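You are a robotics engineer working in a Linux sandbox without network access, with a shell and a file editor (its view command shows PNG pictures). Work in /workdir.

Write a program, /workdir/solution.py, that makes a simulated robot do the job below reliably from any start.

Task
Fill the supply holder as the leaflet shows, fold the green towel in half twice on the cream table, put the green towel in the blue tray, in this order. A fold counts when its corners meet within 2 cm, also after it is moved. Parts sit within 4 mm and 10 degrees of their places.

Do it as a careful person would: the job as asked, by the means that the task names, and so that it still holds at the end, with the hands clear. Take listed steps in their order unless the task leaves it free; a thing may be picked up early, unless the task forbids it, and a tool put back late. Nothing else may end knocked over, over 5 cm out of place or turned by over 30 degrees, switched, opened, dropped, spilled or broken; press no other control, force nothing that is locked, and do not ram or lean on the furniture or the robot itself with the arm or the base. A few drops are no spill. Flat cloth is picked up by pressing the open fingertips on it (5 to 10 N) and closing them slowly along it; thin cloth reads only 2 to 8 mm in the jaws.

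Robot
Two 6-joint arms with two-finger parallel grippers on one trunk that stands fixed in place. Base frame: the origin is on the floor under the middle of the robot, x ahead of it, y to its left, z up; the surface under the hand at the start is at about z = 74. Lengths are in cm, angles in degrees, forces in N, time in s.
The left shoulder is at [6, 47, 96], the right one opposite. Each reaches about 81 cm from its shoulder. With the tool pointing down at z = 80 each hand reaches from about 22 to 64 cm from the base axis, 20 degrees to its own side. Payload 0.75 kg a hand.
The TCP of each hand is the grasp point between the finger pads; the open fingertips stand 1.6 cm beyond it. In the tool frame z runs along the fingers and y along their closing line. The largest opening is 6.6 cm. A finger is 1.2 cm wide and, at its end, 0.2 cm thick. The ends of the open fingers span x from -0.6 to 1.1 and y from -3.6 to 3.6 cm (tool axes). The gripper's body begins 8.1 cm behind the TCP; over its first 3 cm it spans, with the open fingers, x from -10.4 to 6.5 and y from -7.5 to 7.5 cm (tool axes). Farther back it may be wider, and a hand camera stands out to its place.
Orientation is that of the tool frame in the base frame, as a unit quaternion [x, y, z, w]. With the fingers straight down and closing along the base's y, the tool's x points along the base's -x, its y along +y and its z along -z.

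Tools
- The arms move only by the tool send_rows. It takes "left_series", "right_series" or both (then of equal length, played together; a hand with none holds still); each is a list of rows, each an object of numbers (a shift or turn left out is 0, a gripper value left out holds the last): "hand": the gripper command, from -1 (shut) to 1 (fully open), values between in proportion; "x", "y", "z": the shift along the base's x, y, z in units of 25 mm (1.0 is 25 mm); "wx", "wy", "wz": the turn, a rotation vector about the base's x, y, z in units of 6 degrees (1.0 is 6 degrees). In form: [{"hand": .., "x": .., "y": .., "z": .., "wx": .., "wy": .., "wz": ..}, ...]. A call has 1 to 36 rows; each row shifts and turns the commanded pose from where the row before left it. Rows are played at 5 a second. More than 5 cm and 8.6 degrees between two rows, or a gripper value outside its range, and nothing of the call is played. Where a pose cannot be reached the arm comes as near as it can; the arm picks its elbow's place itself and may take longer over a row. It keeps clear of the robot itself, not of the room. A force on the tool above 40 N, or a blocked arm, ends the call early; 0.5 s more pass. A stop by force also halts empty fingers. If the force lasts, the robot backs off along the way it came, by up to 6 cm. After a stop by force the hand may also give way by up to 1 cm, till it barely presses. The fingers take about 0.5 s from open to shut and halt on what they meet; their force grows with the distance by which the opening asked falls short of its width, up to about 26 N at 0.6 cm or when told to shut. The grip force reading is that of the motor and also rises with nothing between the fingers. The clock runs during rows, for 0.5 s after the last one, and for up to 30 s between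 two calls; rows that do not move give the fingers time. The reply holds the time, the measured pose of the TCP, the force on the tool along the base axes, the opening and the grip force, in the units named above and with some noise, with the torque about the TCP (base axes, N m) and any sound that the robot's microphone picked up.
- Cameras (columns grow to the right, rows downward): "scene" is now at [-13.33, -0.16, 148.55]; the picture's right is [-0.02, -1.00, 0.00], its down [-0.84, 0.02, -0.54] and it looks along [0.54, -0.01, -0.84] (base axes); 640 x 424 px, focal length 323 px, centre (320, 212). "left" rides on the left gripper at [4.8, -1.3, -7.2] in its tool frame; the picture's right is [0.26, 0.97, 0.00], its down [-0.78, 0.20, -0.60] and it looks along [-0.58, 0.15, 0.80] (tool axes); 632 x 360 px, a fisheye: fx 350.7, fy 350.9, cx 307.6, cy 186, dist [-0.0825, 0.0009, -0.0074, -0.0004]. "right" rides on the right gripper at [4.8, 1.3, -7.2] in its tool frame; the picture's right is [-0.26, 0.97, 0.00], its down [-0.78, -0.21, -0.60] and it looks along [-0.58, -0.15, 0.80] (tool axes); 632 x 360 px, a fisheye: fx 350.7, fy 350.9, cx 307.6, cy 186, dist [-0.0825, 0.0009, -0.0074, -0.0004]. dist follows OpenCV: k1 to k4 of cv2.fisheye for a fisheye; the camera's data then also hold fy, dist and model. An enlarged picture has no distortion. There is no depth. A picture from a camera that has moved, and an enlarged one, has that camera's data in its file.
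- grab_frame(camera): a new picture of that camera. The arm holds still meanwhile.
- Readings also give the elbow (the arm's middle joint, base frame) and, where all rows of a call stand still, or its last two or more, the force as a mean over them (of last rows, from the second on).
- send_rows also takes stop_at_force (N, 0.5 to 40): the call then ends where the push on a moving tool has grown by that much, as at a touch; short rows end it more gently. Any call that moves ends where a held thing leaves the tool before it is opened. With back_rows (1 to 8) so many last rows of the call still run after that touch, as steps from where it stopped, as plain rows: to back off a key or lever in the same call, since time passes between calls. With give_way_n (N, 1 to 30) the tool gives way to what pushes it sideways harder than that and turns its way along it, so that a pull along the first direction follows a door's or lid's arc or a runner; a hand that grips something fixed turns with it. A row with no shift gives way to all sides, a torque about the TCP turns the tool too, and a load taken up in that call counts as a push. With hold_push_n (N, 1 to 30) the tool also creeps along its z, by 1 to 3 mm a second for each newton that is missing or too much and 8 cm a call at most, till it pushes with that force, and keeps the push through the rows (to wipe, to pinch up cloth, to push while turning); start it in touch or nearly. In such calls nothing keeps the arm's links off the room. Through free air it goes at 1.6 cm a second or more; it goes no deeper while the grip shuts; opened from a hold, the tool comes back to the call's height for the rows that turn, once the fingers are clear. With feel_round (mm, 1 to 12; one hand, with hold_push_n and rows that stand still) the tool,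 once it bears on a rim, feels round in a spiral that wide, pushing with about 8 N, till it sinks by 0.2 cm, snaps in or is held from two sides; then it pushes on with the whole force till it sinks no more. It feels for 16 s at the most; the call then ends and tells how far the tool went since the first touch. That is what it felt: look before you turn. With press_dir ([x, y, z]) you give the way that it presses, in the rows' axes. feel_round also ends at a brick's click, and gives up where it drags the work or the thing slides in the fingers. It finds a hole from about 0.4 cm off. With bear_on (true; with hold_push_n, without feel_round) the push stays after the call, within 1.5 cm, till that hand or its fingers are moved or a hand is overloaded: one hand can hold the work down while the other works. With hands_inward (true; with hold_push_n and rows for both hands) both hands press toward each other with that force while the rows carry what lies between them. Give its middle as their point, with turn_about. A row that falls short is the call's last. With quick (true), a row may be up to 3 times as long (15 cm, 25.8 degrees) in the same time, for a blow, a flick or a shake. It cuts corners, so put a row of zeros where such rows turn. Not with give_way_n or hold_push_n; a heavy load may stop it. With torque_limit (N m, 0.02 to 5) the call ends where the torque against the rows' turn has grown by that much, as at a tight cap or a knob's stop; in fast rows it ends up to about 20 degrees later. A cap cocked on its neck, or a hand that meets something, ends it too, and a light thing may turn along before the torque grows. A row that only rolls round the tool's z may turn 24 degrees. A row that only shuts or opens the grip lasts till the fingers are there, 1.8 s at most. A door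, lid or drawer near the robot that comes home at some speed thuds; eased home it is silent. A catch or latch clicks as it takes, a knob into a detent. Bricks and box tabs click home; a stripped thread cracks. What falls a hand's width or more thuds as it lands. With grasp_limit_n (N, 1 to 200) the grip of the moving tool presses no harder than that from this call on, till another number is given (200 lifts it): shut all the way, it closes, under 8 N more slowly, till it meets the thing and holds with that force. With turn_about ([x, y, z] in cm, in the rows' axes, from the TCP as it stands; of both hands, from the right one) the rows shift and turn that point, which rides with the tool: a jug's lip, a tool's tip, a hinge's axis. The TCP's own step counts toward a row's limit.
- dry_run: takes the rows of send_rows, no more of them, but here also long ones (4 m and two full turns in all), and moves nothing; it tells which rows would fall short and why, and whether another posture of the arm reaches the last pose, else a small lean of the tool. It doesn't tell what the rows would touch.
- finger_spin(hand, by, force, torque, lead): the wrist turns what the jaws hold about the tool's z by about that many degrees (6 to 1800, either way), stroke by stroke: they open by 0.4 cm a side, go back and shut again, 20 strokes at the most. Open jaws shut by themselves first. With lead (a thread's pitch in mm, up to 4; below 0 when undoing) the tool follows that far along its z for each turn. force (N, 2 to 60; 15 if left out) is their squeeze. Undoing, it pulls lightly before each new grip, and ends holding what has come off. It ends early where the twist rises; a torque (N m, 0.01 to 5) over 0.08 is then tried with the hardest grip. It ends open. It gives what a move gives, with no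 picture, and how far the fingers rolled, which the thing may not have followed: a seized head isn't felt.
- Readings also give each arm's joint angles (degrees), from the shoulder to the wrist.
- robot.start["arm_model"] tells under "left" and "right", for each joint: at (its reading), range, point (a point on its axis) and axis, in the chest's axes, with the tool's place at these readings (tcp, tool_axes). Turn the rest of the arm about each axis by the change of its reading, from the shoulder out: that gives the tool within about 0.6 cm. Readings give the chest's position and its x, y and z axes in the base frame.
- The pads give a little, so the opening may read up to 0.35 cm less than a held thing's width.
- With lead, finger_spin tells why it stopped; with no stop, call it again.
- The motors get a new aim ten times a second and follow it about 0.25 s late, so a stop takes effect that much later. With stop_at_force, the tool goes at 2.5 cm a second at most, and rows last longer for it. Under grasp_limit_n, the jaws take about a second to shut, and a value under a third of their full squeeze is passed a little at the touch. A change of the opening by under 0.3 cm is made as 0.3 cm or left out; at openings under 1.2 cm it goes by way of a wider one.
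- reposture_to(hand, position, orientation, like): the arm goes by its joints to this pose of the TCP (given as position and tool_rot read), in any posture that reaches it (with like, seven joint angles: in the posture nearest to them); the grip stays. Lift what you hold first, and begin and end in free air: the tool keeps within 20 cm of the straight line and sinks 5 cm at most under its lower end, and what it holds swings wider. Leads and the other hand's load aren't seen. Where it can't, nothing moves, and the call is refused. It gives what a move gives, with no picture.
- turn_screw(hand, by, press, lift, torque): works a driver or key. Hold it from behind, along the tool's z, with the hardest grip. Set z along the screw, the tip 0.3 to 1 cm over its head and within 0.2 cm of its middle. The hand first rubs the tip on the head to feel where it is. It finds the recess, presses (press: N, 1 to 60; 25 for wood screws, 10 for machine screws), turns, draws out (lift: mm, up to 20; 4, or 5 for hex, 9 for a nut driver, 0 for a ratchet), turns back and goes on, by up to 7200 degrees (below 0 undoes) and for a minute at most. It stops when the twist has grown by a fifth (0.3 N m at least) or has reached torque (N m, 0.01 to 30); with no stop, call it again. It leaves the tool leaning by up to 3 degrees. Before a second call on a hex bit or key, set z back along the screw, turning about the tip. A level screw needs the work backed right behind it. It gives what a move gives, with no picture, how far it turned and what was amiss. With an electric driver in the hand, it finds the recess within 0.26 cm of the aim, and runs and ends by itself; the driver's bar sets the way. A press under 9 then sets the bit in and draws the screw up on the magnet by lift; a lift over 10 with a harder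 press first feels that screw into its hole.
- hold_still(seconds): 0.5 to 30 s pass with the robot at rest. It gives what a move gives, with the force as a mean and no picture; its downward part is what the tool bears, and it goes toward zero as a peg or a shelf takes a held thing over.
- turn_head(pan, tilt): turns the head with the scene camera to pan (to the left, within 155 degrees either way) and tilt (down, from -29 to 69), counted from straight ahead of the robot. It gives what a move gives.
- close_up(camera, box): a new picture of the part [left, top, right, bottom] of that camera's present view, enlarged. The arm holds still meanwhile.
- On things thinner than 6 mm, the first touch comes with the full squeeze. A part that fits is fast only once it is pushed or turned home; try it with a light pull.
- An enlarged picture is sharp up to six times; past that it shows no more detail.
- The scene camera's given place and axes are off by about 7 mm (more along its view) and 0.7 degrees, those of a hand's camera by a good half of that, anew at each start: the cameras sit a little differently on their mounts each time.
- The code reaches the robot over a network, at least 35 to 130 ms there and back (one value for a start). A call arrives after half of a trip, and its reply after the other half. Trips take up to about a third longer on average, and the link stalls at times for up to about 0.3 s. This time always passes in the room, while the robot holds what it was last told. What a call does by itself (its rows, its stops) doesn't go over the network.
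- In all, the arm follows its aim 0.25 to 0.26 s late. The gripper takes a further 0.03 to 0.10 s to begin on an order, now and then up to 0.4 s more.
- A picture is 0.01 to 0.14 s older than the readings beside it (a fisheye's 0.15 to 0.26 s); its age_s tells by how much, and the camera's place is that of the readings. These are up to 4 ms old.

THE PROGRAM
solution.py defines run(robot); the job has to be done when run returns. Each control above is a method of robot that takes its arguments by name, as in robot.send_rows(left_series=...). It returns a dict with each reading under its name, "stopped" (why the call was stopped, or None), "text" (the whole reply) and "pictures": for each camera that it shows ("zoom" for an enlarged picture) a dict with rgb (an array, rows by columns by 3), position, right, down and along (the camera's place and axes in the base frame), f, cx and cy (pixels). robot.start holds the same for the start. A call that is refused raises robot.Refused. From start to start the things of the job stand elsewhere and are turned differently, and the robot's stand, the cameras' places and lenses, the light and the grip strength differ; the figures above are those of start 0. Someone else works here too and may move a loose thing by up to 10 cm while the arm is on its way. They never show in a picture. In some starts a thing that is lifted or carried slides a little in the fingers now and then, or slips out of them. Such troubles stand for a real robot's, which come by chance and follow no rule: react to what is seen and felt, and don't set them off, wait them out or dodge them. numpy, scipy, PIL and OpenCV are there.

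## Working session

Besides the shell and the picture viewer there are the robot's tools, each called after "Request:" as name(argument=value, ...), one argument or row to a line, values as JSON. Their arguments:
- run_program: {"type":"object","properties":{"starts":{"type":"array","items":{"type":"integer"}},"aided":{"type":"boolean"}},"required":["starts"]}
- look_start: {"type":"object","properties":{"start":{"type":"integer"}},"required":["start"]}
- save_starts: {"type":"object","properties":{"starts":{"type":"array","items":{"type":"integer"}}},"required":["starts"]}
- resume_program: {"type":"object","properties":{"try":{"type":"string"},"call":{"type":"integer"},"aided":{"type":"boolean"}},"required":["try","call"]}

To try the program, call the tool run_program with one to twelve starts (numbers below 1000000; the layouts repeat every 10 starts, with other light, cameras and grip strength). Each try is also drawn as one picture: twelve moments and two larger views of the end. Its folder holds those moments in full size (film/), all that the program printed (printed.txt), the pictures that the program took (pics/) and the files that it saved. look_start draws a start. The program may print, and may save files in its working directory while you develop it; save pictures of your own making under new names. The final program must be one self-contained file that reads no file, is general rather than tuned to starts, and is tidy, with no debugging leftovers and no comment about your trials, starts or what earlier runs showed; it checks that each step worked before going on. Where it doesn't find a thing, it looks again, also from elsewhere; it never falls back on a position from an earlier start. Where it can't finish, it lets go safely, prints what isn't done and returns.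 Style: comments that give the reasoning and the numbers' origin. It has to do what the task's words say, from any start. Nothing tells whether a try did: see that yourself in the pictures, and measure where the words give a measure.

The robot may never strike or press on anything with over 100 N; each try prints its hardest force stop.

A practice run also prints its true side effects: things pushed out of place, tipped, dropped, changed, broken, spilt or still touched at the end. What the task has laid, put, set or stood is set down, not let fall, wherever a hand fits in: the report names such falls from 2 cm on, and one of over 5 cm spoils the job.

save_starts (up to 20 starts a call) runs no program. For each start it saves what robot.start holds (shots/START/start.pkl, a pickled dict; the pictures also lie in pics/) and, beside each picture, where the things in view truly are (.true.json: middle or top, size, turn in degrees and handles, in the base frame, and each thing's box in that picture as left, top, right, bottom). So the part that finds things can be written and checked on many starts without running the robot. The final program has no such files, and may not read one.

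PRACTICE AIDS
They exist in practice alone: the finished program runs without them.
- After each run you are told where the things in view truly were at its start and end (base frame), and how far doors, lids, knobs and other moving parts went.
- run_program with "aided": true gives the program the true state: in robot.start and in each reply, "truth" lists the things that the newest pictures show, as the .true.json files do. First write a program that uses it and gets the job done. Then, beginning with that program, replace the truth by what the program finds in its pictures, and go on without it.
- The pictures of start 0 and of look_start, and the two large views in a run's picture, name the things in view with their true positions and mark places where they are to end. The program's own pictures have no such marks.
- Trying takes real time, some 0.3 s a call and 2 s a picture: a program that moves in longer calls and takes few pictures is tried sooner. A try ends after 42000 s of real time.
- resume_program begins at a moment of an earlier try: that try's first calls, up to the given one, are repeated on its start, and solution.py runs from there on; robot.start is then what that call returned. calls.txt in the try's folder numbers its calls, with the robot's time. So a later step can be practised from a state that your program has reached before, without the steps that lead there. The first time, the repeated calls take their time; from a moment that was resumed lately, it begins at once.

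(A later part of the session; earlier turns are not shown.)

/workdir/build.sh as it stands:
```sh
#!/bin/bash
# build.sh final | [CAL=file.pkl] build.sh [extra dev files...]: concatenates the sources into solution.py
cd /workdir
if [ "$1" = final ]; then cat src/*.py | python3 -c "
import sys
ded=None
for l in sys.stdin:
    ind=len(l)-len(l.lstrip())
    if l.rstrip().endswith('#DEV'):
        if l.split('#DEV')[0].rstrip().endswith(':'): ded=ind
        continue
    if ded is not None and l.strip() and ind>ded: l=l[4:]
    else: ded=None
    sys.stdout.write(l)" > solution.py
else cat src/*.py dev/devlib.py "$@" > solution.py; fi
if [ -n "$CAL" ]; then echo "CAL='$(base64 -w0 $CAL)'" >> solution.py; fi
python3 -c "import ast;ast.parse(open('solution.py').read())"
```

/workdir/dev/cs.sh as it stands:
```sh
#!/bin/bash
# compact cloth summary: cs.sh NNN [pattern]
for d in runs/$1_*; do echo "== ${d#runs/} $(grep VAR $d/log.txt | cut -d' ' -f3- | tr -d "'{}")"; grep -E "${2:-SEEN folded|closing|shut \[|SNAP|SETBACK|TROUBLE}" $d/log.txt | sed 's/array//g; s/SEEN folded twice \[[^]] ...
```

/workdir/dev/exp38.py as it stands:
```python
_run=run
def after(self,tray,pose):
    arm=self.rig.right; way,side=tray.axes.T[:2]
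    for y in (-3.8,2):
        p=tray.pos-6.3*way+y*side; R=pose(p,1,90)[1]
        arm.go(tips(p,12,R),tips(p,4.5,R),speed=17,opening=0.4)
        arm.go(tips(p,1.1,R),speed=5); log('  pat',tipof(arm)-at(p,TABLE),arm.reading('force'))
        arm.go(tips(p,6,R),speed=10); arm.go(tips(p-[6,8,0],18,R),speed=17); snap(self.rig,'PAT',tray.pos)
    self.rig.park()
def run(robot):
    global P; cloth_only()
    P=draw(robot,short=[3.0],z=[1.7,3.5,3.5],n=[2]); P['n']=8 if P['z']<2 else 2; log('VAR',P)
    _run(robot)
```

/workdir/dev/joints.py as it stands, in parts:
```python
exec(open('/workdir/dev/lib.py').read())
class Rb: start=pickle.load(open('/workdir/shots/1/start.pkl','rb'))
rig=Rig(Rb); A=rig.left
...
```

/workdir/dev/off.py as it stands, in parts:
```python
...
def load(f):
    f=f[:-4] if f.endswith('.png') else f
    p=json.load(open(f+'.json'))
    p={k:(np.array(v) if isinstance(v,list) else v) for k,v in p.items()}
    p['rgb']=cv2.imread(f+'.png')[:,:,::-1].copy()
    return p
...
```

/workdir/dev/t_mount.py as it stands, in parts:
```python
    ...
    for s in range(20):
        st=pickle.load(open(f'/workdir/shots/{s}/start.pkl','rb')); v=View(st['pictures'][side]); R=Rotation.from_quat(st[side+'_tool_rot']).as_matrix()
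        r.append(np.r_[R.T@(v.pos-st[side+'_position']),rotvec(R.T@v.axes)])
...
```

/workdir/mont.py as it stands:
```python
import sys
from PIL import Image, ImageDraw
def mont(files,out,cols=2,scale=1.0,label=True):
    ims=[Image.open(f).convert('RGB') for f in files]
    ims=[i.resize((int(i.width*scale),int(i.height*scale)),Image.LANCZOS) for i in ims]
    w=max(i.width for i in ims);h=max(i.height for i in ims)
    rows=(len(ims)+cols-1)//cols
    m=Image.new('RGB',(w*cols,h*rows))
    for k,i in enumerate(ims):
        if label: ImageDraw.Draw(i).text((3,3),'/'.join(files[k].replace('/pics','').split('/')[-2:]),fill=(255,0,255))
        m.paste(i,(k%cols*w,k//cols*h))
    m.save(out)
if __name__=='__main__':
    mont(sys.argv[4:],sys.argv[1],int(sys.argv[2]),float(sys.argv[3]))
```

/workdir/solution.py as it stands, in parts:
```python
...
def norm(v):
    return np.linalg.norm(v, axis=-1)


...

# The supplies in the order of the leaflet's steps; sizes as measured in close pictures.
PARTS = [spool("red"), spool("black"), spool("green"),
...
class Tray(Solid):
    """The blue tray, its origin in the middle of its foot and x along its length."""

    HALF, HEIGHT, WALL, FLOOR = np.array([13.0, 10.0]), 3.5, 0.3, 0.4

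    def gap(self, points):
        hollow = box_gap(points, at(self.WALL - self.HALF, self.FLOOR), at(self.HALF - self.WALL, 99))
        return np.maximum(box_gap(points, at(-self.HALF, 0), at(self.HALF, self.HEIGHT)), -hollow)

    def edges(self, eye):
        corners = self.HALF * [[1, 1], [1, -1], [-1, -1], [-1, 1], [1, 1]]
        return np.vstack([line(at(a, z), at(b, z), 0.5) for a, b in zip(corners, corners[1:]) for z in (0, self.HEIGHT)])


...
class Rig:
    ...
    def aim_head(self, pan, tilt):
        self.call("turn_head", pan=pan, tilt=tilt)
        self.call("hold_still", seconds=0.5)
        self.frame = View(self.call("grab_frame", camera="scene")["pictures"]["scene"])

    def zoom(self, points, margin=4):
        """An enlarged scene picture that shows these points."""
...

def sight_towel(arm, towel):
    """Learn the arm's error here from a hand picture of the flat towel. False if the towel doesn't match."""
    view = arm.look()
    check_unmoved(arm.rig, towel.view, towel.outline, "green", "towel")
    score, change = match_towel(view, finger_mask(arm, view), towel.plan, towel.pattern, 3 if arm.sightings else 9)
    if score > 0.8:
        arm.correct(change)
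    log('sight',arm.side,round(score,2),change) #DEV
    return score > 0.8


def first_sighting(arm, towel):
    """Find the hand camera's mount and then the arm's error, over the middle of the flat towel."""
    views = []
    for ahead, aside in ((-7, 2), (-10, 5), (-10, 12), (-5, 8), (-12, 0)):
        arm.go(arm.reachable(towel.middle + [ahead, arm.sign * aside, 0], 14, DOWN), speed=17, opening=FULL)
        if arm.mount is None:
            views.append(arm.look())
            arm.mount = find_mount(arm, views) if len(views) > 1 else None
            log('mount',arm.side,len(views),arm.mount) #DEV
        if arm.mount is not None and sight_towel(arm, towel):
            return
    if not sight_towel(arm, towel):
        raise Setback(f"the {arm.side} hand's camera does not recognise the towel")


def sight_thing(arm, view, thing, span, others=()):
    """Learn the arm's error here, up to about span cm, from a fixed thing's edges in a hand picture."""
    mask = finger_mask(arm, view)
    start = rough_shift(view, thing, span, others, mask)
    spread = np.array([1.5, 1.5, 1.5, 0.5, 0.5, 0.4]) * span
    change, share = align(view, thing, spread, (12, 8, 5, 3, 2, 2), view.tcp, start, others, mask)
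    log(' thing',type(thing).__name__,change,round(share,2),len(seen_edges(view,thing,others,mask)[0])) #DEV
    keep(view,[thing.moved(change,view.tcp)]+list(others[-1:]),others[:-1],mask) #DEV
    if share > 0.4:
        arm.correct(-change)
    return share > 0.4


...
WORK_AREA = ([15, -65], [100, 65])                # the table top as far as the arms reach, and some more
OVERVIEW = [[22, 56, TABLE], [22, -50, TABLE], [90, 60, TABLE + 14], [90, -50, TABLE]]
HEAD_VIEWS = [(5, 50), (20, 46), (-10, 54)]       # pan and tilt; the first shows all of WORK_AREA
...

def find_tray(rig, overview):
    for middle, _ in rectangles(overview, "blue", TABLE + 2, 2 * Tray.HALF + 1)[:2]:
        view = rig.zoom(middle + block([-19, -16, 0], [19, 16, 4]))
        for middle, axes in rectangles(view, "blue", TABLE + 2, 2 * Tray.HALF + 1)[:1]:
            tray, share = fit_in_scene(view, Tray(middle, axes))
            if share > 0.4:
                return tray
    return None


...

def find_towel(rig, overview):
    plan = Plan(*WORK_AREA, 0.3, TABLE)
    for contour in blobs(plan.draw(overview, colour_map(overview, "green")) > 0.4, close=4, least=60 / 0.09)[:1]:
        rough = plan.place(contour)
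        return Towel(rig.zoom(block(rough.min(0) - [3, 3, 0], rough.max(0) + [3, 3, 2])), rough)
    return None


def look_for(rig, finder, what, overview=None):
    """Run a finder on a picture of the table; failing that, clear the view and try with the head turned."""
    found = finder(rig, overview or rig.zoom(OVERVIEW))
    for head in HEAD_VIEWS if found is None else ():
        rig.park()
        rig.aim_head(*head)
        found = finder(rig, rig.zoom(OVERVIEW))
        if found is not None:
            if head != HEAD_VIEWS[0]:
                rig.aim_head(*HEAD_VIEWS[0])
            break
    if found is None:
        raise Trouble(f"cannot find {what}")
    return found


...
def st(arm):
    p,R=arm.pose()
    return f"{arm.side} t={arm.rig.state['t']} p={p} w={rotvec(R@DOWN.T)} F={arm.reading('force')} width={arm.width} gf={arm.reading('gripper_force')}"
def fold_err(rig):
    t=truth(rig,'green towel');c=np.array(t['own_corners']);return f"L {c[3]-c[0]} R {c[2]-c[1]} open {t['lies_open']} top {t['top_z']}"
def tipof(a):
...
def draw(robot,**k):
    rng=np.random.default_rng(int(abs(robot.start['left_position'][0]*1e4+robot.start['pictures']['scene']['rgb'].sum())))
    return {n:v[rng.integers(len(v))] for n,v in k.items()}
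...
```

```bash
cd /workdir; cat > dev/mock.py <<'E'
"""Smoke test of solution.py's cloth steps with a kinematic dummy robot (no physics)."""
import pickle,os,copy,sys,numpy as np
from scipy.spatial.transform import Rotation as Ro
src=open('/workdir/solution.py').read(); start=pickle.load(open('/workdir/shots/1/start.pkl','rb'))
os.makedirs('/tmp/mock',exist_ok=True); os.chdir('/tmp/mock')
G={'__name__':'sol'}; exec(compile(src,'solution.py','exec'),G)
class Robot:
    class Refused(Exception): pass
    def __init__(s):
        s.start=start; s.st={k:copy.deepcopy(v) for k,v in start.items() if k!='pictures'}; s.n=0
        s.st['truth']=[dict(name='green towel',own_corners=np.zeros((4,3)).tolist(),top_z=75,lies_open=1),dict(name='blue tray',centre=[45,-33,75])]
    def reply(s,**k): s.n+=1; return dict(s.st,stopped=None,text='',**k)
    def send_rows(s,left_series=None,right_series=None,**o):
        for side,rows in (('left',left_series),('right',right_series)):
            if rows is None: continue
            assert 1<=len(rows)<=36,len(rows)
            for r in rows:
                d=np.array([r.get(k,0) for k in 'xyz'])*2.5; w=np.array([r.get(k,0) for k in('wx','wy','wz')])*6
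                assert np.isfinite(d).all() and np.linalg.norm(d)<=5 and np.linalg.norm(w)<=8.6,(d,w)
                s.st[side+'_position']=(s.st[side+'_position']+d).tolist()
                s.st[side+'_tool_rot']=(Ro.from_rotvec(np.radians(w))*Ro.from_quat(s.st[side+'_tool_rot'])).as_quat().tolist()
                if 'hand' in r: assert -1<=r['hand']<=1; s.st[side+'_grip_width']=max(0.6,(r['hand']+1)*3.3)
        return s.reply()
    def dry_run(s,**k): return s.reply()
    def hold_still(s,**k): return s.reply()
    def turn_head(s,**k): return s.reply()
    def grab_frame(s,camera): return s.reply(pictures={camera:start['pictures'][camera]})
    def close_up(s,camera,box): return s.reply(pictures={'zoom':start['pictures'][camera]})
real=G['Folder'].find
G['Folder'].find=lambda self,size,what,*a,**k: G['look_for'](self.rig,G['find_towel'],'towel')
G['sight_towel']=G['sight_thing']=lambda *a,**k: True
G['first_sighting']=G['check_unmoved']=lambda *a,**k: None
G['Arm'].rows=lambda self,steps:[G['row'](s) for s in steps]
G['Folder'].check_stowed=lambda s: None
def survey(rig):
    rig.aim_head(0,55); ov=rig.zoom(G['OVERVIEW']); tray=G['look_for'](rig,G['find_tray'],'tray')
    class F:
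        def __init__(s): s.arm,s.rig=rig.left,rig
        def calibrate(s): pass
        def fill(s): pass
    return F(),G['Folder'](rig,30,tray)
G['survey']=survey
r=Robot(); G['run'](r); print('mock ok, calls',r.n)
E
./build.sh dev/exp38.py; time python3 dev/mock.py 2>&1 | tail -8; tail -5 /tmp/mock/log.txt | cut -c1-150
```

```text
All done.
mock ok, calls 88
[1] SNAP END 7 [0.0, 0.0, 0.0]+[[0.0, 0.0, 0.0], [0.0, 0.0, 0.0], [0.0, 0.0, 0.0]] max 0.0 top 75 6.0 [ 25.  -50.  106.4]
[1]   pat [-0.  -0.   1.1] [0.0, -0.1, -0.3]
[1] SNAP PAT 8 [0.0, 0.0, 0.0]+[[0.0, 0.0, 0.0], [0.0, 0.0, 0.0], [0.0, 0.0, 0.0]] max 0.0 top 75 0.6 [ 33.68 -46.45  92.  ]
[1]   pat [ 0.  -0.   1.1] [0.0, -0.1, -0.3]
[1] SNAP PAT 9 [0.0, 0.0, 0.0]+[[0.0, 0.0, 0.0], [0.0, 0.0, 0.0], [0.0, 0.0, 0.0]] max 0.0 top 75 0.6 [ 33.65 -40.65  92.  ]
real	0m2.145s
user	0m2.062s
sys	0m0.207s
```

Request:
run_program(
  starts=[230,231,237,223,235,244,246,249],
  aided=true,
)

```text
start 230: the program ran to its end; ended at 181 s after 131 calls; force stops 0; side effects: none; picture: runs/067_start230/film.png
truly, at the start (base frame, cm): green wire spool middle [43.4, 43.2, 75.5], turned -92.0 degrees; red wire spool middle [40.3, 54.5, 75.5], turned -176.0 degrees; black wire spool middle [36.3, 27.5, 75.5], turned -26.0 degrees; glue bottle middle [49.8, 50.3, 77.9], turned -51.0 degrees; blue fuse jar middle [36.3, 34.7, 76.1], turned -118.0 degrees; yellow grease pot middle [34.6, 42.6, 75.6], turned 12.0 degrees; green towel middle [42.1, 2.2, 74.1], its own corners [[26.1, 21.8, 74.1], [29.5, -18.2, 74.1], [57.2, -16.9, 74.1], [53.8, 23.1, 74.1]], 100% lying open; cream table top [60.0, 1.5, 74.0], turned -90.0 degrees; towel tray top [45.0, -33.0, 74.4], turned -90.0 degrees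; blue tray middle [45.0, -33.0, 75.7], turned -90.0 degrees; leaflet middle [75.4, 29.7, 87.3], turned -102.0 degrees
truly, at the end (base frame, cm): green wire spool middle [43.4, 43.2, 75.5], turned -92.0 degrees; red wire spool middle [40.3, 54.5, 75.5], turned -176.0 degrees; black wire spool middle [36.3, 27.5, 75.5], turned -26.0 degrees; glue bottle middle [49.8, 50.3, 77.9], turned -51.0 degrees; blue fuse jar middle [36.3, 34.7, 76.1], turned -118.0 degrees; yellow grease pot middle [34.6, 42.6, 75.6], turned 12.0 degrees; green towel middle [43.8, -33.7, 75.3], its own corners [[33.3, -38.0, 74.5], [38.0, -37.8, 75.4], [40.8, -37.9, 75.7], [47.8, -40.3, 74.6]], 25% lying open; cream table top [60.0, 1.5, 74.0], turned -90.0 degrees; towel tray top [45.0, -33.0, 74.4], turned -90.0 degrees; blue tray middle [45.0, -33.0, 75.7], turned -90.0 degrees
All done.

start 231: the program ran to its end; ended at 172 s after 131 calls; force stops 0; side effects: none; picture: runs/067_start231/film.png
truly, at the start (base frame, cm): green wire spool middle [42.2, 47.9, 75.5], turned -106.0 degrees; red wire spool middle [43.5, 39.5, 75.5], turned 169.0 degrees; black wire spool middle [41.1, 29.8, 75.5], turned 156.0 degrees; glue bottle middle [32.7, 34.9, 77.9], turned -107.0 degrees; blue fuse jar middle [29.2, 43.0, 76.1], turned 176.0 degrees; yellow grease pot middle [32.2, 53.2, 75.6], turned 138.0 degrees; green towel middle [50.4, 0.6, 74.1], its own corners [[35.0, 20.6, 74.1], [37.2, -19.4, 74.1], [64.9, -19.0, 74.1], [62.7, 21.1, 74.1]], 100% lying open; cream table top [60.0, 1.5, 74.0], turned -90.0 degrees; towel tray top [45.0, -33.0, 74.4], turned -90.0 degrees
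truly, at the end (base frame, cm): green wire spool middle [42.2, 47.9, 75.5], turned -106.0 degrees; red wire spool middle [43.5, 39.5, 75.5], turned 169.0 degrees; black wire spool middle [41.1, 29.8, 75.5], turned 156.0 degrees; glue bottle middle [32.7, 34.9, 77.9], turned -107.0 degrees; blue fuse jar middle [29.2, 43.0, 76.1], turned 176.0 degrees; yellow grease pot middle [32.2, 53.2, 75.6], turned 138.0 degrees; green towel middle [41.9, -33.3, 75.0], its own corners [[33.1, -38.8, 74.5], [32.3, -39.1, 77.8], [37.3, -38.3, 78.1], [34.5, -38.9, 74.5]], 27% lying open; cream table top [60.0, 1.5, 74.0], turned -90.0 degrees; towel tray top [45.0, -33.0, 74.4], turned -90.0 degrees; blue tray middle [45.0, -33.0, 75.7], turned -90.0 degrees
All done.

start 237: the program ran to its end; ended at 181 s after 132 calls; force stops 0; side effects: none; picture: runs/067_start237/film.png
truly, at the start (base frame, cm): green wire spool middle [46.6, 47.5, 75.5], turned 171.0 degrees; red wire spool middle [42.5, 29.1, 75.5], turned -100.0 degrees; black wire spool middle [51.5, 30.7, 75.5], turned -166.0 degrees; glue bottle middle [49.1, 37.0, 77.9], turned -175.0 degrees; blue fuse jar middle [42.7, 37.4, 76.1], turned 32.0 degrees; yellow grease pot middle [62.8, 51.9, 75.6], turned 32.0 degrees; green towel middle [52.9, -1.1, 74.1], its own corners [[37.2, 18.7, 74.1], [40.0, -21.3, 74.1], [67.7, -20.4, 74.1], [64.9, 19.6, 74.1]], 100% lying open; cream table top [70.0, 1.5, 74.0], turned -90.0 degrees; towel tray top [55.0, -33.0, 74.4], turned -90.0 degrees; blue tray middle [55.0, -33.0, 75.7], turned -90.0 degrees
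truly, at the end (base frame, cm): green wire spool middle [46.6, 47.5, 75.5], turned 171.0 degrees; red wire spool middle [42.5, 29.1, 75.5], turned -100.0 degrees; black wire spool middle [51.5, 30.7, 75.5], turned -166.0 degrees; glue bottle middle [49.1, 37.0, 77.9], turned -175.0 degrees; blue fuse jar middle [42.7, 37.4, 76.1], turned 32.0 degrees; yellow grease pot middle [62.8, 51.9, 75.6], turned 32.0 degrees; green towel middle [54.0, -33.7, 75.3], its own corners [[43.5, -38.0, 74.5], [42.4, -37.3, 76.2], [43.4, -37.3, 75.3], [46.6, -39.4, 74.5]], 28% lying open; cream table top [70.0, 1.5, 74.0], turned -90.0 degrees; towel tray top [55.0, -33.0, 74.4], turned -90.0 degrees
All done.

start 223: the program ran to its end; ended at 174 s after 131 calls; force stops 0; side effects: none; picture: runs/067_start223/film.png
truly, at the start (base frame, cm): green wire spool middle [32.6, 54.3, 75.5], turned -175.0 degrees; red wire spool middle [37.7, 35.2, 75.5], turned -91.0 degrees; black wire spool middle [39.2, 27.9, 75.5], turned 89.0 degrees; glue bottle middle [47.2, 51.1, 77.9], turned -42.0 degrees; blue fuse jar middle [44.4, 42.1, 76.1], turned -132.0 degrees; yellow grease pot middle [30.3, 42.2, 75.6], turned -99.0 degrees; green towel middle [46.2, -1.3, 74.1], its own corners [[30.3, 18.4, 74.1], [33.5, -21.6, 74.1], [61.2, -20.5, 74.1], [58.0, 19.5, 74.1]], 100% lying open; cream table top [60.0, 1.5, 74.0], turned -90.0 degrees; towel tray top [45.0, -33.0, 74.4], turned -90.0 degrees
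truly, at the end (base frame, cm): green wire spool middle [32.6, 54.3, 75.5], turned -175.0 degrees; red wire spool middle [37.7, 35.2, 75.5], turned -91.0 degrees; black wire spool middle [39.2, 27.9, 75.5], turned 89.0 degrees; glue bottle middle [47.2, 51.1, 77.9], turned -42.0 degrees; blue fuse jar middle [44.4, 42.1, 76.1], turned -132.0 degrees; yellow grease pot middle [30.3, 42.2, 75.6], turned -99.0 degrees; green towel middle [43.0, -33.7, 75.1], its own corners [[33.8, -38.4, 74.5], [37.9, -39.3, 75.7], [40.1, -39.3, 75.6], [35.5, -38.7, 74.5]], 23% lying open; cream table top [60.0, 1.5, 74.0], turned -90.0 degrees; towel tray top [45.0, -33.0, 74.4], turned -90.0 degrees; blue tray middle [45.0, -33.0, 75.7], turned -90.0 degrees
All done.

start 235: the program ran to its end; ended at 184 s after 131 calls; force stops 0; side effects: none; picture: runs/067_start235/film.png
truly, at the start (base frame, cm): green wire spool middle [48.8, 53.8, 75.5], turned -96.0 degrees; red wire spool middle [43.6, 30.4, 75.5], turned 112.0 degrees; black wire spool middle [36.6, 29.2, 75.5], turned -179.0 degrees; glue bottle middle [39.0, 47.2, 77.9], turned -130.0 degrees; blue fuse jar middle [27.7, 30.0, 76.1], turned -71.0 degrees; yellow grease pot middle [38.2, 39.0, 75.6], turned 31.0 degrees; green towel middle [50.7, 0.0, 74.1], its own corners [[35.8, 20.4, 74.1], [37.0, -19.7, 74.1], [64.7, -19.9, 74.1], [63.5, 20.2, 74.1]], 100% lying open; cream table top [60.0, 1.5, 74.0], turned -90.0 degrees; towel tray top [45.0, -33.0, 74.4], turned -90.0 degrees; blue tray middle [45.0, -33.0, 75.7], turned -90.0 degrees; leaflet middle [80.8, 35.4, 87.3], turned -95.0 degrees
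truly, at the end (base frame, cm): green wire spool middle [48.8, 53.8, 75.5], turned -96.0 degrees; red wire spool middle [43.6, 30.4, 75.5], turned 112.0 degrees; black wire spool middle [36.6, 29.2, 75.5], turned -179.0 degrees; glue bottle middle [39.0, 47.2, 77.9], turned -130.0 degrees; blue fuse jar middle [27.7, 30.0, 76.1], turned -71.0 degrees; yellow grease pot middle [38.2, 39.0, 75.6], turned 31.0 degrees; green towel middle [44.5, -34.0, 75.6], its own corners [[34.4, -37.8, 75.9], [37.2, -37.6, 75.3], [36.3, -40.7, 74.5], [35.3, -38.0, 74.5]], 25% lying open; cream table top [60.0, 1.5, 74.0], turned -90.0 degrees; towel tray top [45.0, -33.0, 74.4], turned -90.0 degrees; blue tray middle [45.0, -33.0, 75.7], turned -90.0 degrees
All done.

start 244: the program ran to its end; ended at 178 s after 132 calls; force stops 0; side effects: none; picture: runs/067_start244/film.png
truly, at the start (base frame, cm): green wire spool middle [44.1, 29.9, 75.5], turned 84.0 degrees; red wire spool middle [34.8, 27.6, 75.5], turned 148.0 degrees; black wire spool middle [34.0, 43.8, 75.5], turned 72.0 degrees; glue bottle middle [42.9, 53.7, 77.9], turned -149.0 degrees; blue fuse jar middle [55.1, 51.4, 76.1], turned 86.0 degrees; yellow grease pot middle [30.4, 36.1, 75.6], turned 148.0 degrees; green towel middle [47.6, -1.1, 74.1], its own corners [[31.8, 18.6, 74.1], [34.8, -21.4, 74.1], [62.5, -20.4, 74.1], [59.5, 19.6, 74.1]], 100% lying open; cream table top [60.0, 1.5, 74.0], turned -90.0 degrees; towel tray top [45.0, -33.0, 74.4], turned -90.0 degrees; blue tray middle [45.0, -33.0, 75.7], turned -90.0 degrees
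truly, at the end (base frame, cm): green wire spool middle [44.1, 29.9, 75.5], turned 84.0 degrees; red wire spool middle [34.8, 27.6, 75.5], turned 148.0 degrees; black wire spool middle [34.0, 43.8, 75.5], turned 72.0 degrees; glue bottle middle [42.9, 53.7, 77.9], turned -149.0 degrees; blue fuse jar middle [55.1, 51.4, 76.1], turned 86.0 degrees; yellow grease pot middle [30.4, 36.1, 75.6], turned 148.0 degrees; green towel middle [43.4, -33.5, 74.9], its own corners [[34.0, -37.7, 74.5], [32.4, -37.9, 74.5], [32.4, -37.6, 74.7], [37.3, -37.2, 74.5]], 29% lying open; cream table top [60.0, 1.5, 74.0], turned -90.0 degrees; towel tray top [45.0, -33.0, 74.4], turned -90.0 degrees; blue tray middle [45.0, -33.0, 75.7], turned -90.0 degrees
All done.

start 246: the program ran to its end; ended at 178 s after 131 calls; force stops 0; side effects: none; picture: runs/067_start246/film.png
truly, at the start (base frame, cm): green wire spool middle [37.6, 50.0, 75.5], turned 9.0 degrees; red wire spool middle [33.7, 41.1, 75.5], turned 110.0 degrees; black wire spool middle [39.0, 30.3, 75.5], turned -22.0 degrees; glue bottle middle [30.3, 33.9, 77.9], turned 122.0 degrees; blue fuse jar middle [26.6, 51.7, 76.1], turned -160.0 degrees; yellow grease pot middle [26.2, 41.6, 75.6], turned 119.0 degrees; green towel middle [43.9, 1.6, 74.1], its own corners [[30.1, 22.7, 74.1], [29.3, -17.4, 74.1], [57.0, -19.0, 74.1], [57.8, 21.1, 74.1]], 100% lying open; cream table top [55.0, 1.5, 74.0], turned -90.0 degrees; towel tray top [40.0, -33.0, 74.4], turned -90.0 degrees; blue tray middle [40.0, -33.0, 75.7], turned -90.0 degrees
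truly, at the end (base frame, cm): green wire spool middle [37.6, 50.0, 75.5], turned 9.0 degrees; red wire spool middle [33.7, 41.1, 75.5], turned 110.0 degrees; black wire spool middle [39.0, 30.3, 75.5], turned -22.0 degrees; glue bottle middle [30.3, 33.9, 77.9], turned 122.0 degrees; blue fuse jar middle [26.6, 51.7, 76.1], turned -160.0 degrees; yellow grease pot middle [26.2, 41.6, 75.6], turned 119.0 degrees; green towel middle [37.8, -33.2, 74.9], its own corners [[29.8, -38.1, 74.5], [27.4, -38.4, 75.8], [27.4, -37.9, 76.3], [30.4, -37.6, 74.5]], 28% lying open; cream table top [55.0, 1.5, 74.0], turned -90.0 degrees; towel tray top [40.0, -33.0, 74.4], turned -90.0 degrees; blue tray middle [40.0, -33.0, 75.7], turned -90.0 degrees
All done.

start 249: the program ran to its end; ended at 182 s after 131 calls; force stops 0; side effects: none; picture: runs/067_start249/film.png
truly, at the start (base frame, cm): green wire spool middle [34.6, 45.2, 75.5], turned -155.0 degrees; red wire spool middle [45.6, 41.2, 75.5], turned 103.0 degrees; black wire spool middle [43.0, 30.3, 75.5], turned 171.0 degrees; glue bottle middle [30.0, 38.4, 77.9], turned 22.0 degrees; blue fuse jar middle [39.7, 55.8, 76.1], turned 141.0 degrees; yellow grease pot middle [34.4, 28.7, 75.6], turned -28.0 degrees; green towel middle [44.9, -0.4, 74.1], its own corners [[27.9, 18.3, 74.1], [33.4, -21.4, 74.1], [60.9, -18.7, 74.1], [55.5, 21.0, 74.1]], 100% lying open; cream table top [60.0, 1.5, 74.0], turned -90.0 degrees; towel tray top [45.0, -33.0, 74.4], turned -90.0 degrees; blue tray middle [45.0, -33.0, 75.7], turned -90.0 degrees; leaflet middle [80.1, 25.4, 87.3], turned -93.0 degrees
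truly, at the end (base frame, cm): green wire spool middle [34.6, 45.2, 75.5], turned -155.0 degrees; red wire spool middle [45.6, 41.2, 75.5], turned 103.0 degrees; black wire spool middle [43.0, 30.3, 75.5], turned 171.0 degrees; glue bottle middle [30.0, 38.4, 77.9], turned 22.0 degrees; blue fuse jar middle [39.7, 55.8, 76.1], turned 141.0 degrees; yellow grease pot middle [34.4, 28.7, 75.6], turned -28.0 degrees; green towel middle [43.6, -34.3, 75.4], its own corners [[36.4, -40.3, 74.5], [40.3, -40.0, 75.2], [40.6, -38.5, 75.0], [52.3, -40.1, 75.2]], 24% lying open; cream table top [60.0, 1.5, 74.0], turned -90.0 degrees; towel tray top [45.1, -33.2, 74.4], turned -90.0 degrees; blue tray middle [45.1, -33.2, 75.7], turned -90.0 degrees
All done.
```

```bash
cd /workdir; dev/cs.sh 067 "SEEN folded|closing|SW (level|end)|SNAP END|SNAP PAT|SETBACK|TROUBLE" 105 | sed 's/SNAP //'
```

```text
== 067_start223 short: 3.0, z: 3.5, n: 2
S1 [34.9,22.3,74.2]+[[0.2,-40.1,0.0],[0.7,-41.3,-0.1],[0.6,-1.3,-0.1]] max 41.3 top 75.8
SW level w 5.87 tilt 2.7 in 8.95 out 3.09 F 7.1 8.2 T 0.23
SW end w 0.76 tilt 9.1 in 9.46 out 8.71 F 6.5 15.2 T -0.06
S2 [32.4,-3.3,74.3]+[[-0.2,-4.8,1.7],[0.8,-7.2,1.3],[0.7,-1.1,-0.2]] max 7.4 top 76.7
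SW level w 6.01 tilt 4.4 in 6.81 out 0.81 F 4.9 14.5 T 0.12
SW end w 0.76 tilt 8.2 in 7.37 out 6.61 F 7.1 13.6 T -0.1
END 13 [33.7,-38.3,74.5]+[[4.6,-0.8,1.0],[6.3,-1.1,1.0],[1.6,-0.3,0.0]] max 6.5 top 77.7 6.05 [ 25.1
PAT 14 [33.8,-38.2,74.5]+[[4.1,-1.0,1.2],[6.2,-1.2,1.0],[1.7,-0.3,0.0]] max 6.4 top 77.8 0.41 [ 30.3
PAT 15 [33.8,-38.4,74.5]+[[4.1,-0.9,1.2],[6.3,-0.9,1.1],[1.7,-0.3,0.0]] max 6.5 top 77.3 0.41 [ 30.3
== 067_start230 short: 3.0, z: 1.7, n: 8
S1 [33.0,22.4,74.1]+[[-0.2,-40.1,0.1],[0.3,-41.3,0.0],[0.2,-1.3,0.0]] max 41.3 top 75.8
SW level w 5.83 tilt 2.0 in 8.31 out 2.48 F 10.7 19.8 T 0.42
SW end w 0.81 tilt 8.4 in 8.85 out 8.04 F 10.1 17.3 T 0.0
S2 [30.6,-2.6,74.1]+[[1.3,-5.2,1.6],[2.2,-8.0,1.2],[0.3,-1.7,0.0]] max 8.4 top 76.9
SW level w 6.02 tilt 5.8 in 7.41 out 1.42 F -3.0 0.8 T 0.04
SW end w 0.89 tilt 7.0 in 6.05 out 5.16 F 7.9 14.2 T -0.07
END 13 [33.6,-38.0,74.5]+[[5.2,0.5,1.0],[7.8,0.3,0.9],[14.2,-2.4,0.2]] max 14.4 top 77.5 6.02 [ 25.2
PAT 14 [33.3,-38.0,74.5]+[[5.1,0.5,0.8],[7.6,0.2,1.2],[14.5,-2.3,0.2]] max 14.7 top 77.2 0.35 [ 32.7
PAT 15 [33.3,-38.0,74.5]+[[4.7,0.2,0.9],[7.5,0.1,1.2],[14.5,-2.3,0.1]] max 14.7 top 77.1 0.35 [ 32.8
== 067_start231 short: 3.0, z: 3.5, n: 2
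S1 [32.8,22.3,74.1]+[[-0.1,-40.2,0.1],[0.6,-41.5,0.0],[0.2,-1.6,0.0]] max 41.5 top 75.6
SW level w 5.89 tilt 2.5 in 8.69 out 2.8 F 9.2 16.1 T 0.44
SW end w 0.77 tilt 8.8 in 9.31 out 8.55 F 8.0 15.3 T -0.04
S2 [31.8,-2.9,74.3]+[[0.3,-0.7,3.7],[1.4,-5.5,3.0],[0.4,-1.4,-0.2]] max 6.4 top 78.0
SW level w 6.04 tilt 4.3 in 7.33 out 1.31 F 6.8 14.0 T 0.25
SW end w 0.89 tilt 8.0 in 7.79 out 6.91 F 7.6 13.3 T -0.09
END 13 [33.4,-38.7,74.5]+[[-1.1,-0.2,3.2],[4.5,0.6,3.7],[1.3,0.0,0.0]] max 5.9 top 78.2 6.01 [ 25.3 
PAT 14 [33.3,-38.7,74.5]+[[-1.0,-0.2,3.3],[4.2,0.5,3.8],[1.4,-0.1,0.0]] max 5.7 top 78.3 0.42 [ 32.6
PAT 15 [33.1,-38.8,74.5]+[[-0.8,-0.3,3.3],[4.2,0.5,3.6],[1.4,-0.1,0.0]] max 5.6 top 78.1 0.42 [ 32.9
== 067_start235 short: 3.0, z: 1.7, n: 8
S1 [33.2,22.4,74.1]+[[0.0,-40.0,0.1],[0.5,-41.4,0.0],[0.2,-1.4,0.0]] max 41.4 top 75.8
SW level w 5.86 tilt 2.8 in 8.53 out 2.68 F 8.8 14.3 T 0.44
SW end w 0.88 tilt 8.6 in 8.96 out 8.09 F 9.2 15.1 T 0.07
S2 [30.9,-0.2,74.2]+[[1.3,-3.0,1.5],[0.0,-5.3,4.3],[0.5,-1.2,-0.1]] max 6.8 top 78.5
SW level w 6.0 tilt 4.2 in 7.2 out 1.22 F 5.9 14.4 T 0.39
SW end w 0.88 tilt 7.7 in 7.55 out 6.68 F 7.5 13.0 T -0.06
END 13 [35.2,-38.5,76.9]+[[2.6,1.0,0.8],[1.9,-1.5,-1.3],[0.4,0.5,-2.4]] max 3.9 top 78.6 6.02 [ 25.2
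PAT 14 [34.7,-37.0,76.1]+[[2.4,-0.5,-1.0],[2.4,-3.6,-1.6],[0.7,-0.8,-1.6]] max 4.6 top 78.7 0.37 [ 3
PAT 15 [34.4,-37.8,75.9]+[[2.8,0.2,-0.6],[1.9,-2.9,-1.4],[0.9,-0.2,-1.4]] max 3.7 top 78.9 0.37 [ 32
== 067_start237 short: 3.0, z: 3.5, n: 2
closing stopped in row 9 (right hand): the held thing left the tool; [0.54,0.71]
S1 [38.5,22.5,74.1]+[[-0.2,-40.1,0.2],[0.1,-41.5,0.0],[0.0,-1.6,0.0]] max 41.5 top 75.6
SW level w 5.78 tilt 2.2 in 8.51 out 2.74 F 10.0 18.4 T 0.52
SW end w 0.34 tilt 8.9 in 8.86 out 8.52 F 5.5 13.0 T -0.08
S2 [36.7,-1.3,74.2]+[[0.5,1.2,1.7],[0.8,-0.2,1.4],[0.3,-1.1,-0.1]] max 2.9 top 79.5
SW level w 6.05 tilt 4.0 in 6.75 out 0.71 F 6.5 14.5 T 0.28
SW end w 0.78 tilt 7.7 in 6.97 out 6.2 F 7.6 14.3 T -0.07
END 13 [44.6,-38.2,74.5]+[[-1.8,0.7,0.6],[-0.8,0.8,1.4],[2.1,-1.0,0.0]] max 4.3 top 80.3 6.02 [ 25.2
PAT 14 [43.9,-37.9,74.5]+[[-1.5,0.7,1.1],[-0.2,0.5,1.5],[2.8,-1.3,0.0]] max 4.9 top 80.3 0.41 [ 42.9
PAT 15 [43.5,-38.0,74.5]+[[-1.1,0.7,1.7],[-0.1,0.7,0.8],[3.1,-1.4,0.0]] max 5.0 top 80.1 0.41 [ 43.3
== 067_start244 short: 3.0, z: 3.5, n: 2
closing stopped in row 10 (right hand): the held thing left the tool [0.43,0.5]
S1 [32.4,22.3,74.2]+[[0.1,-40.1,0.0],[0.6,-41.2,-0.1],[0.6,-1.3,-0.1]] max 41.2 top 75.7
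SW level w 5.89 tilt 2.5 in 8.99 out 3.1 F 9.3 16.5 T 0.52
SW end w 0.85 tilt 8.4 in 9.21 out 8.37 F 13.0 22.0 T 0.12
S2 [31.7,-2.7,74.2]+[[-1.0,2.1,-0.1],[-0.4,2.0,0.1],[0.8,-1.0,-0.1]] max 3.6 top 76.1
SW level w 6.02 tilt 4.2 in 6.99 out 0.99 F 7.3 14.4 T 0.23
SW end w 0.85 tilt 8.4 in 7.58 out 6.74 F 7.2 14.5 T -0.09
END 13 [36.8,-38.2,75.5]+[[-0.7,-0.5,-0.3],[-1.7,-0.5,0.9],[0.2,0.8,-1.0]] max 3.0 top 78.6 6.03 [ 2
PAT 14 [35.8,-38.1,74.8]+[[-0.7,-0.2,-0.3],[-1.6,-0.2,0.9],[1.4,1.0,-0.3]] max 3.4 top 77.9 0.31 [ 3
PAT 15 [34.0,-37.7,74.5]+[[-1.6,-0.2,0.0],[-1.6,0.1,0.2],[3.3,0.5,0.0]] max 4.9 top 76.5 0.31 [ 33.5
== 067_start246 short: 3.0, z: 1.7, n: 8
S1 [31.5,22.7,74.2]+[[-0.6,-40.1,0.0],[0.3,-41.5,-0.1],[0.4,-1.5,-0.1]] max 41.5 top 75.9
SW level w 5.98 tilt 2.2 in 8.61 out 2.64 F 7.6 13.0 T 0.35
SW end w 0.69 tilt 8.8 in 9.14 out 8.46 F 6.4 14.8 T -0.03
S2 [28.7,-3.4,74.3]+[[0.2,-3.2,3.0],[1.2,-4.4,2.9],[0.8,-1.1,-0.2]] max 5.4 top 78.4
SW level w 6.02 tilt 4.6 in 7.19 out 1.19 F 6.3 13.1 T 0.4
SW end w 0.9 tilt 8.6 in 8.14 out 7.25 F 7.6 15.8 T -0.01
END 13 [29.8,-38.1,74.5]+[[-2.4,-0.3,1.4],[-2.4,0.3,2.2],[0.9,0.5,0.0]] max 4.0 top 76.7 6.02 [ 25.4
PAT 14 [29.7,-38.1,74.5]+[[-2.3,-0.3,1.4],[-2.3,0.3,2.2],[0.8,0.5,0.0]] max 3.8 top 76.7 0.4 [ 29.8 
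PAT 15 [29.8,-38.1,74.5]+[[-2.4,-0.3,1.3],[-2.4,0.2,1.8],[0.6,0.5,0.0]] max 3.5 top 76.7 0.4 [ 29.89
== 067_start249 short: 3.0, z: 3.5, n: 2
S1 [31.4,21.7,74.1]+[[0.1,-40.1,0.0],[2.1,-41.8,0.0],[-0.1,-2.0,0.0]] max 41.9 top 76.1
SW level w 5.64 tilt 2.1 in 8.39 out 2.76 F 8.3 15.1 T 0.37
SW end w 0.72 tilt 8.6 in 9.0 out 8.29 F 6.5 14.8 T -0.06
S2 [28.3,-1.8,74.1]+[[0.9,-6.4,1.1],[2.2,-7.2,0.8],[0.3,-1.8,0.0]] max 7.6 top 79.8
SW level w 5.93 tilt 4.4 in 7.23 out 1.31 F 6.2 16.0 T -0.51
SW end w 0.6 tilt 8.5 in 7.99 out 7.39 F 6.9 13.8 T -0.01
END 13 [35.1,-39.7,74.5]+[[5.4,-0.2,0.5],[5.6,1.1,0.5],[17.1,-0.5,0.7]] max 17.1 top 77.8 5.95 [ 25.
PAT 14 [36.4,-40.3,74.5]+[[4.1,0.3,0.8],[4.3,1.8,0.5],[15.9,0.1,0.5]] max 15.9 top 77.7 0.41 [ 33.83
PAT 15 [36.4,-40.3,74.5]+[[3.9,0.3,0.7],[4.2,1.8,0.5],[15.9,0.2,0.7]] max 15.9 top 77.6 0.41 [ 34.35
```

```bash
cd /workdir
dev/cs.sh 067 "SW (down|pushed)" 105 | head -20; python3 mont.py pics/a.png 4 0.55 runs/067_start{223,237,244,246}/k003.jpg runs/067_start{223,237,244,246}/k004.jpg
```

```text
== 067_start223 short: 3.0, z: 3.5, n: 2
SW down w 5.87 tilt 7.1 in 5.38 out -0.44 F 5.3 8.5 T 0.27
SW pushed w 5.78 tilt 7.0 in 8.34 out 2.61 F 8.3 6.8 T 0.2
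SW down w 6.03 tilt 8.9 in 5.15 out -0.81 F -11.8 12.0 T 0.3
SW pushed w 6.08 tilt 6.0 in 6.84 out 0.8 F 10.2 7.4 T 0.28
== 067_start230 short: 3.0, z: 1.7, n: 8
SW down w 5.83 tilt 6.6 in 4.97 out -0.82 F 0.2 4.1 T 0.2
SW pushed w 5.86 tilt 6.6 in 8.26 out 2.44 F 3.8 1.2 T -0.07
SW down w 5.94 tilt 8.6 in 5.23 out -0.64 F -5.6 12.1 T 0.3
SW pushed w 6.13 tilt 6.4 in 7.26 out 1.17 F 12.0 7.2 T 0.33
== 067_start231 short: 3.0, z: 3.5, n: 2
SW down w 5.82 tilt 6.9 in 5.05 out -0.73 F 3.1 6.1 T 0.26
SW pushed w 5.82 tilt 6.9 in 8.5 out 2.73 F 4.4 2.9 T -0.01
SW down w 5.94 tilt 8.9 in 5.19 out -0.68 F -4.8 11.8 T 0.25
SW pushed w 6.1 tilt 6.8 in 7.32 out 1.26 F 10.7 7.9 T 0.24
== 067_start235 short: 3.0, z: 1.7, n: 8
SW down w 5.89 tilt 6.9 in 5.07 out -0.78 F 4.7 8.4 T 0.27
SW pushed w 5.55 tilt 6.6 in 8.04 out 2.53 F 4.4 3.3 T -0.03
SW down w 6.08 tilt 8.5 in 5.24 out -0.77 F -11.2 13.5 T 0.33
SW pushed w 6.06 tilt 6.3 in 7.19 out 1.17 F 10.7 7.4 T 0.37
```

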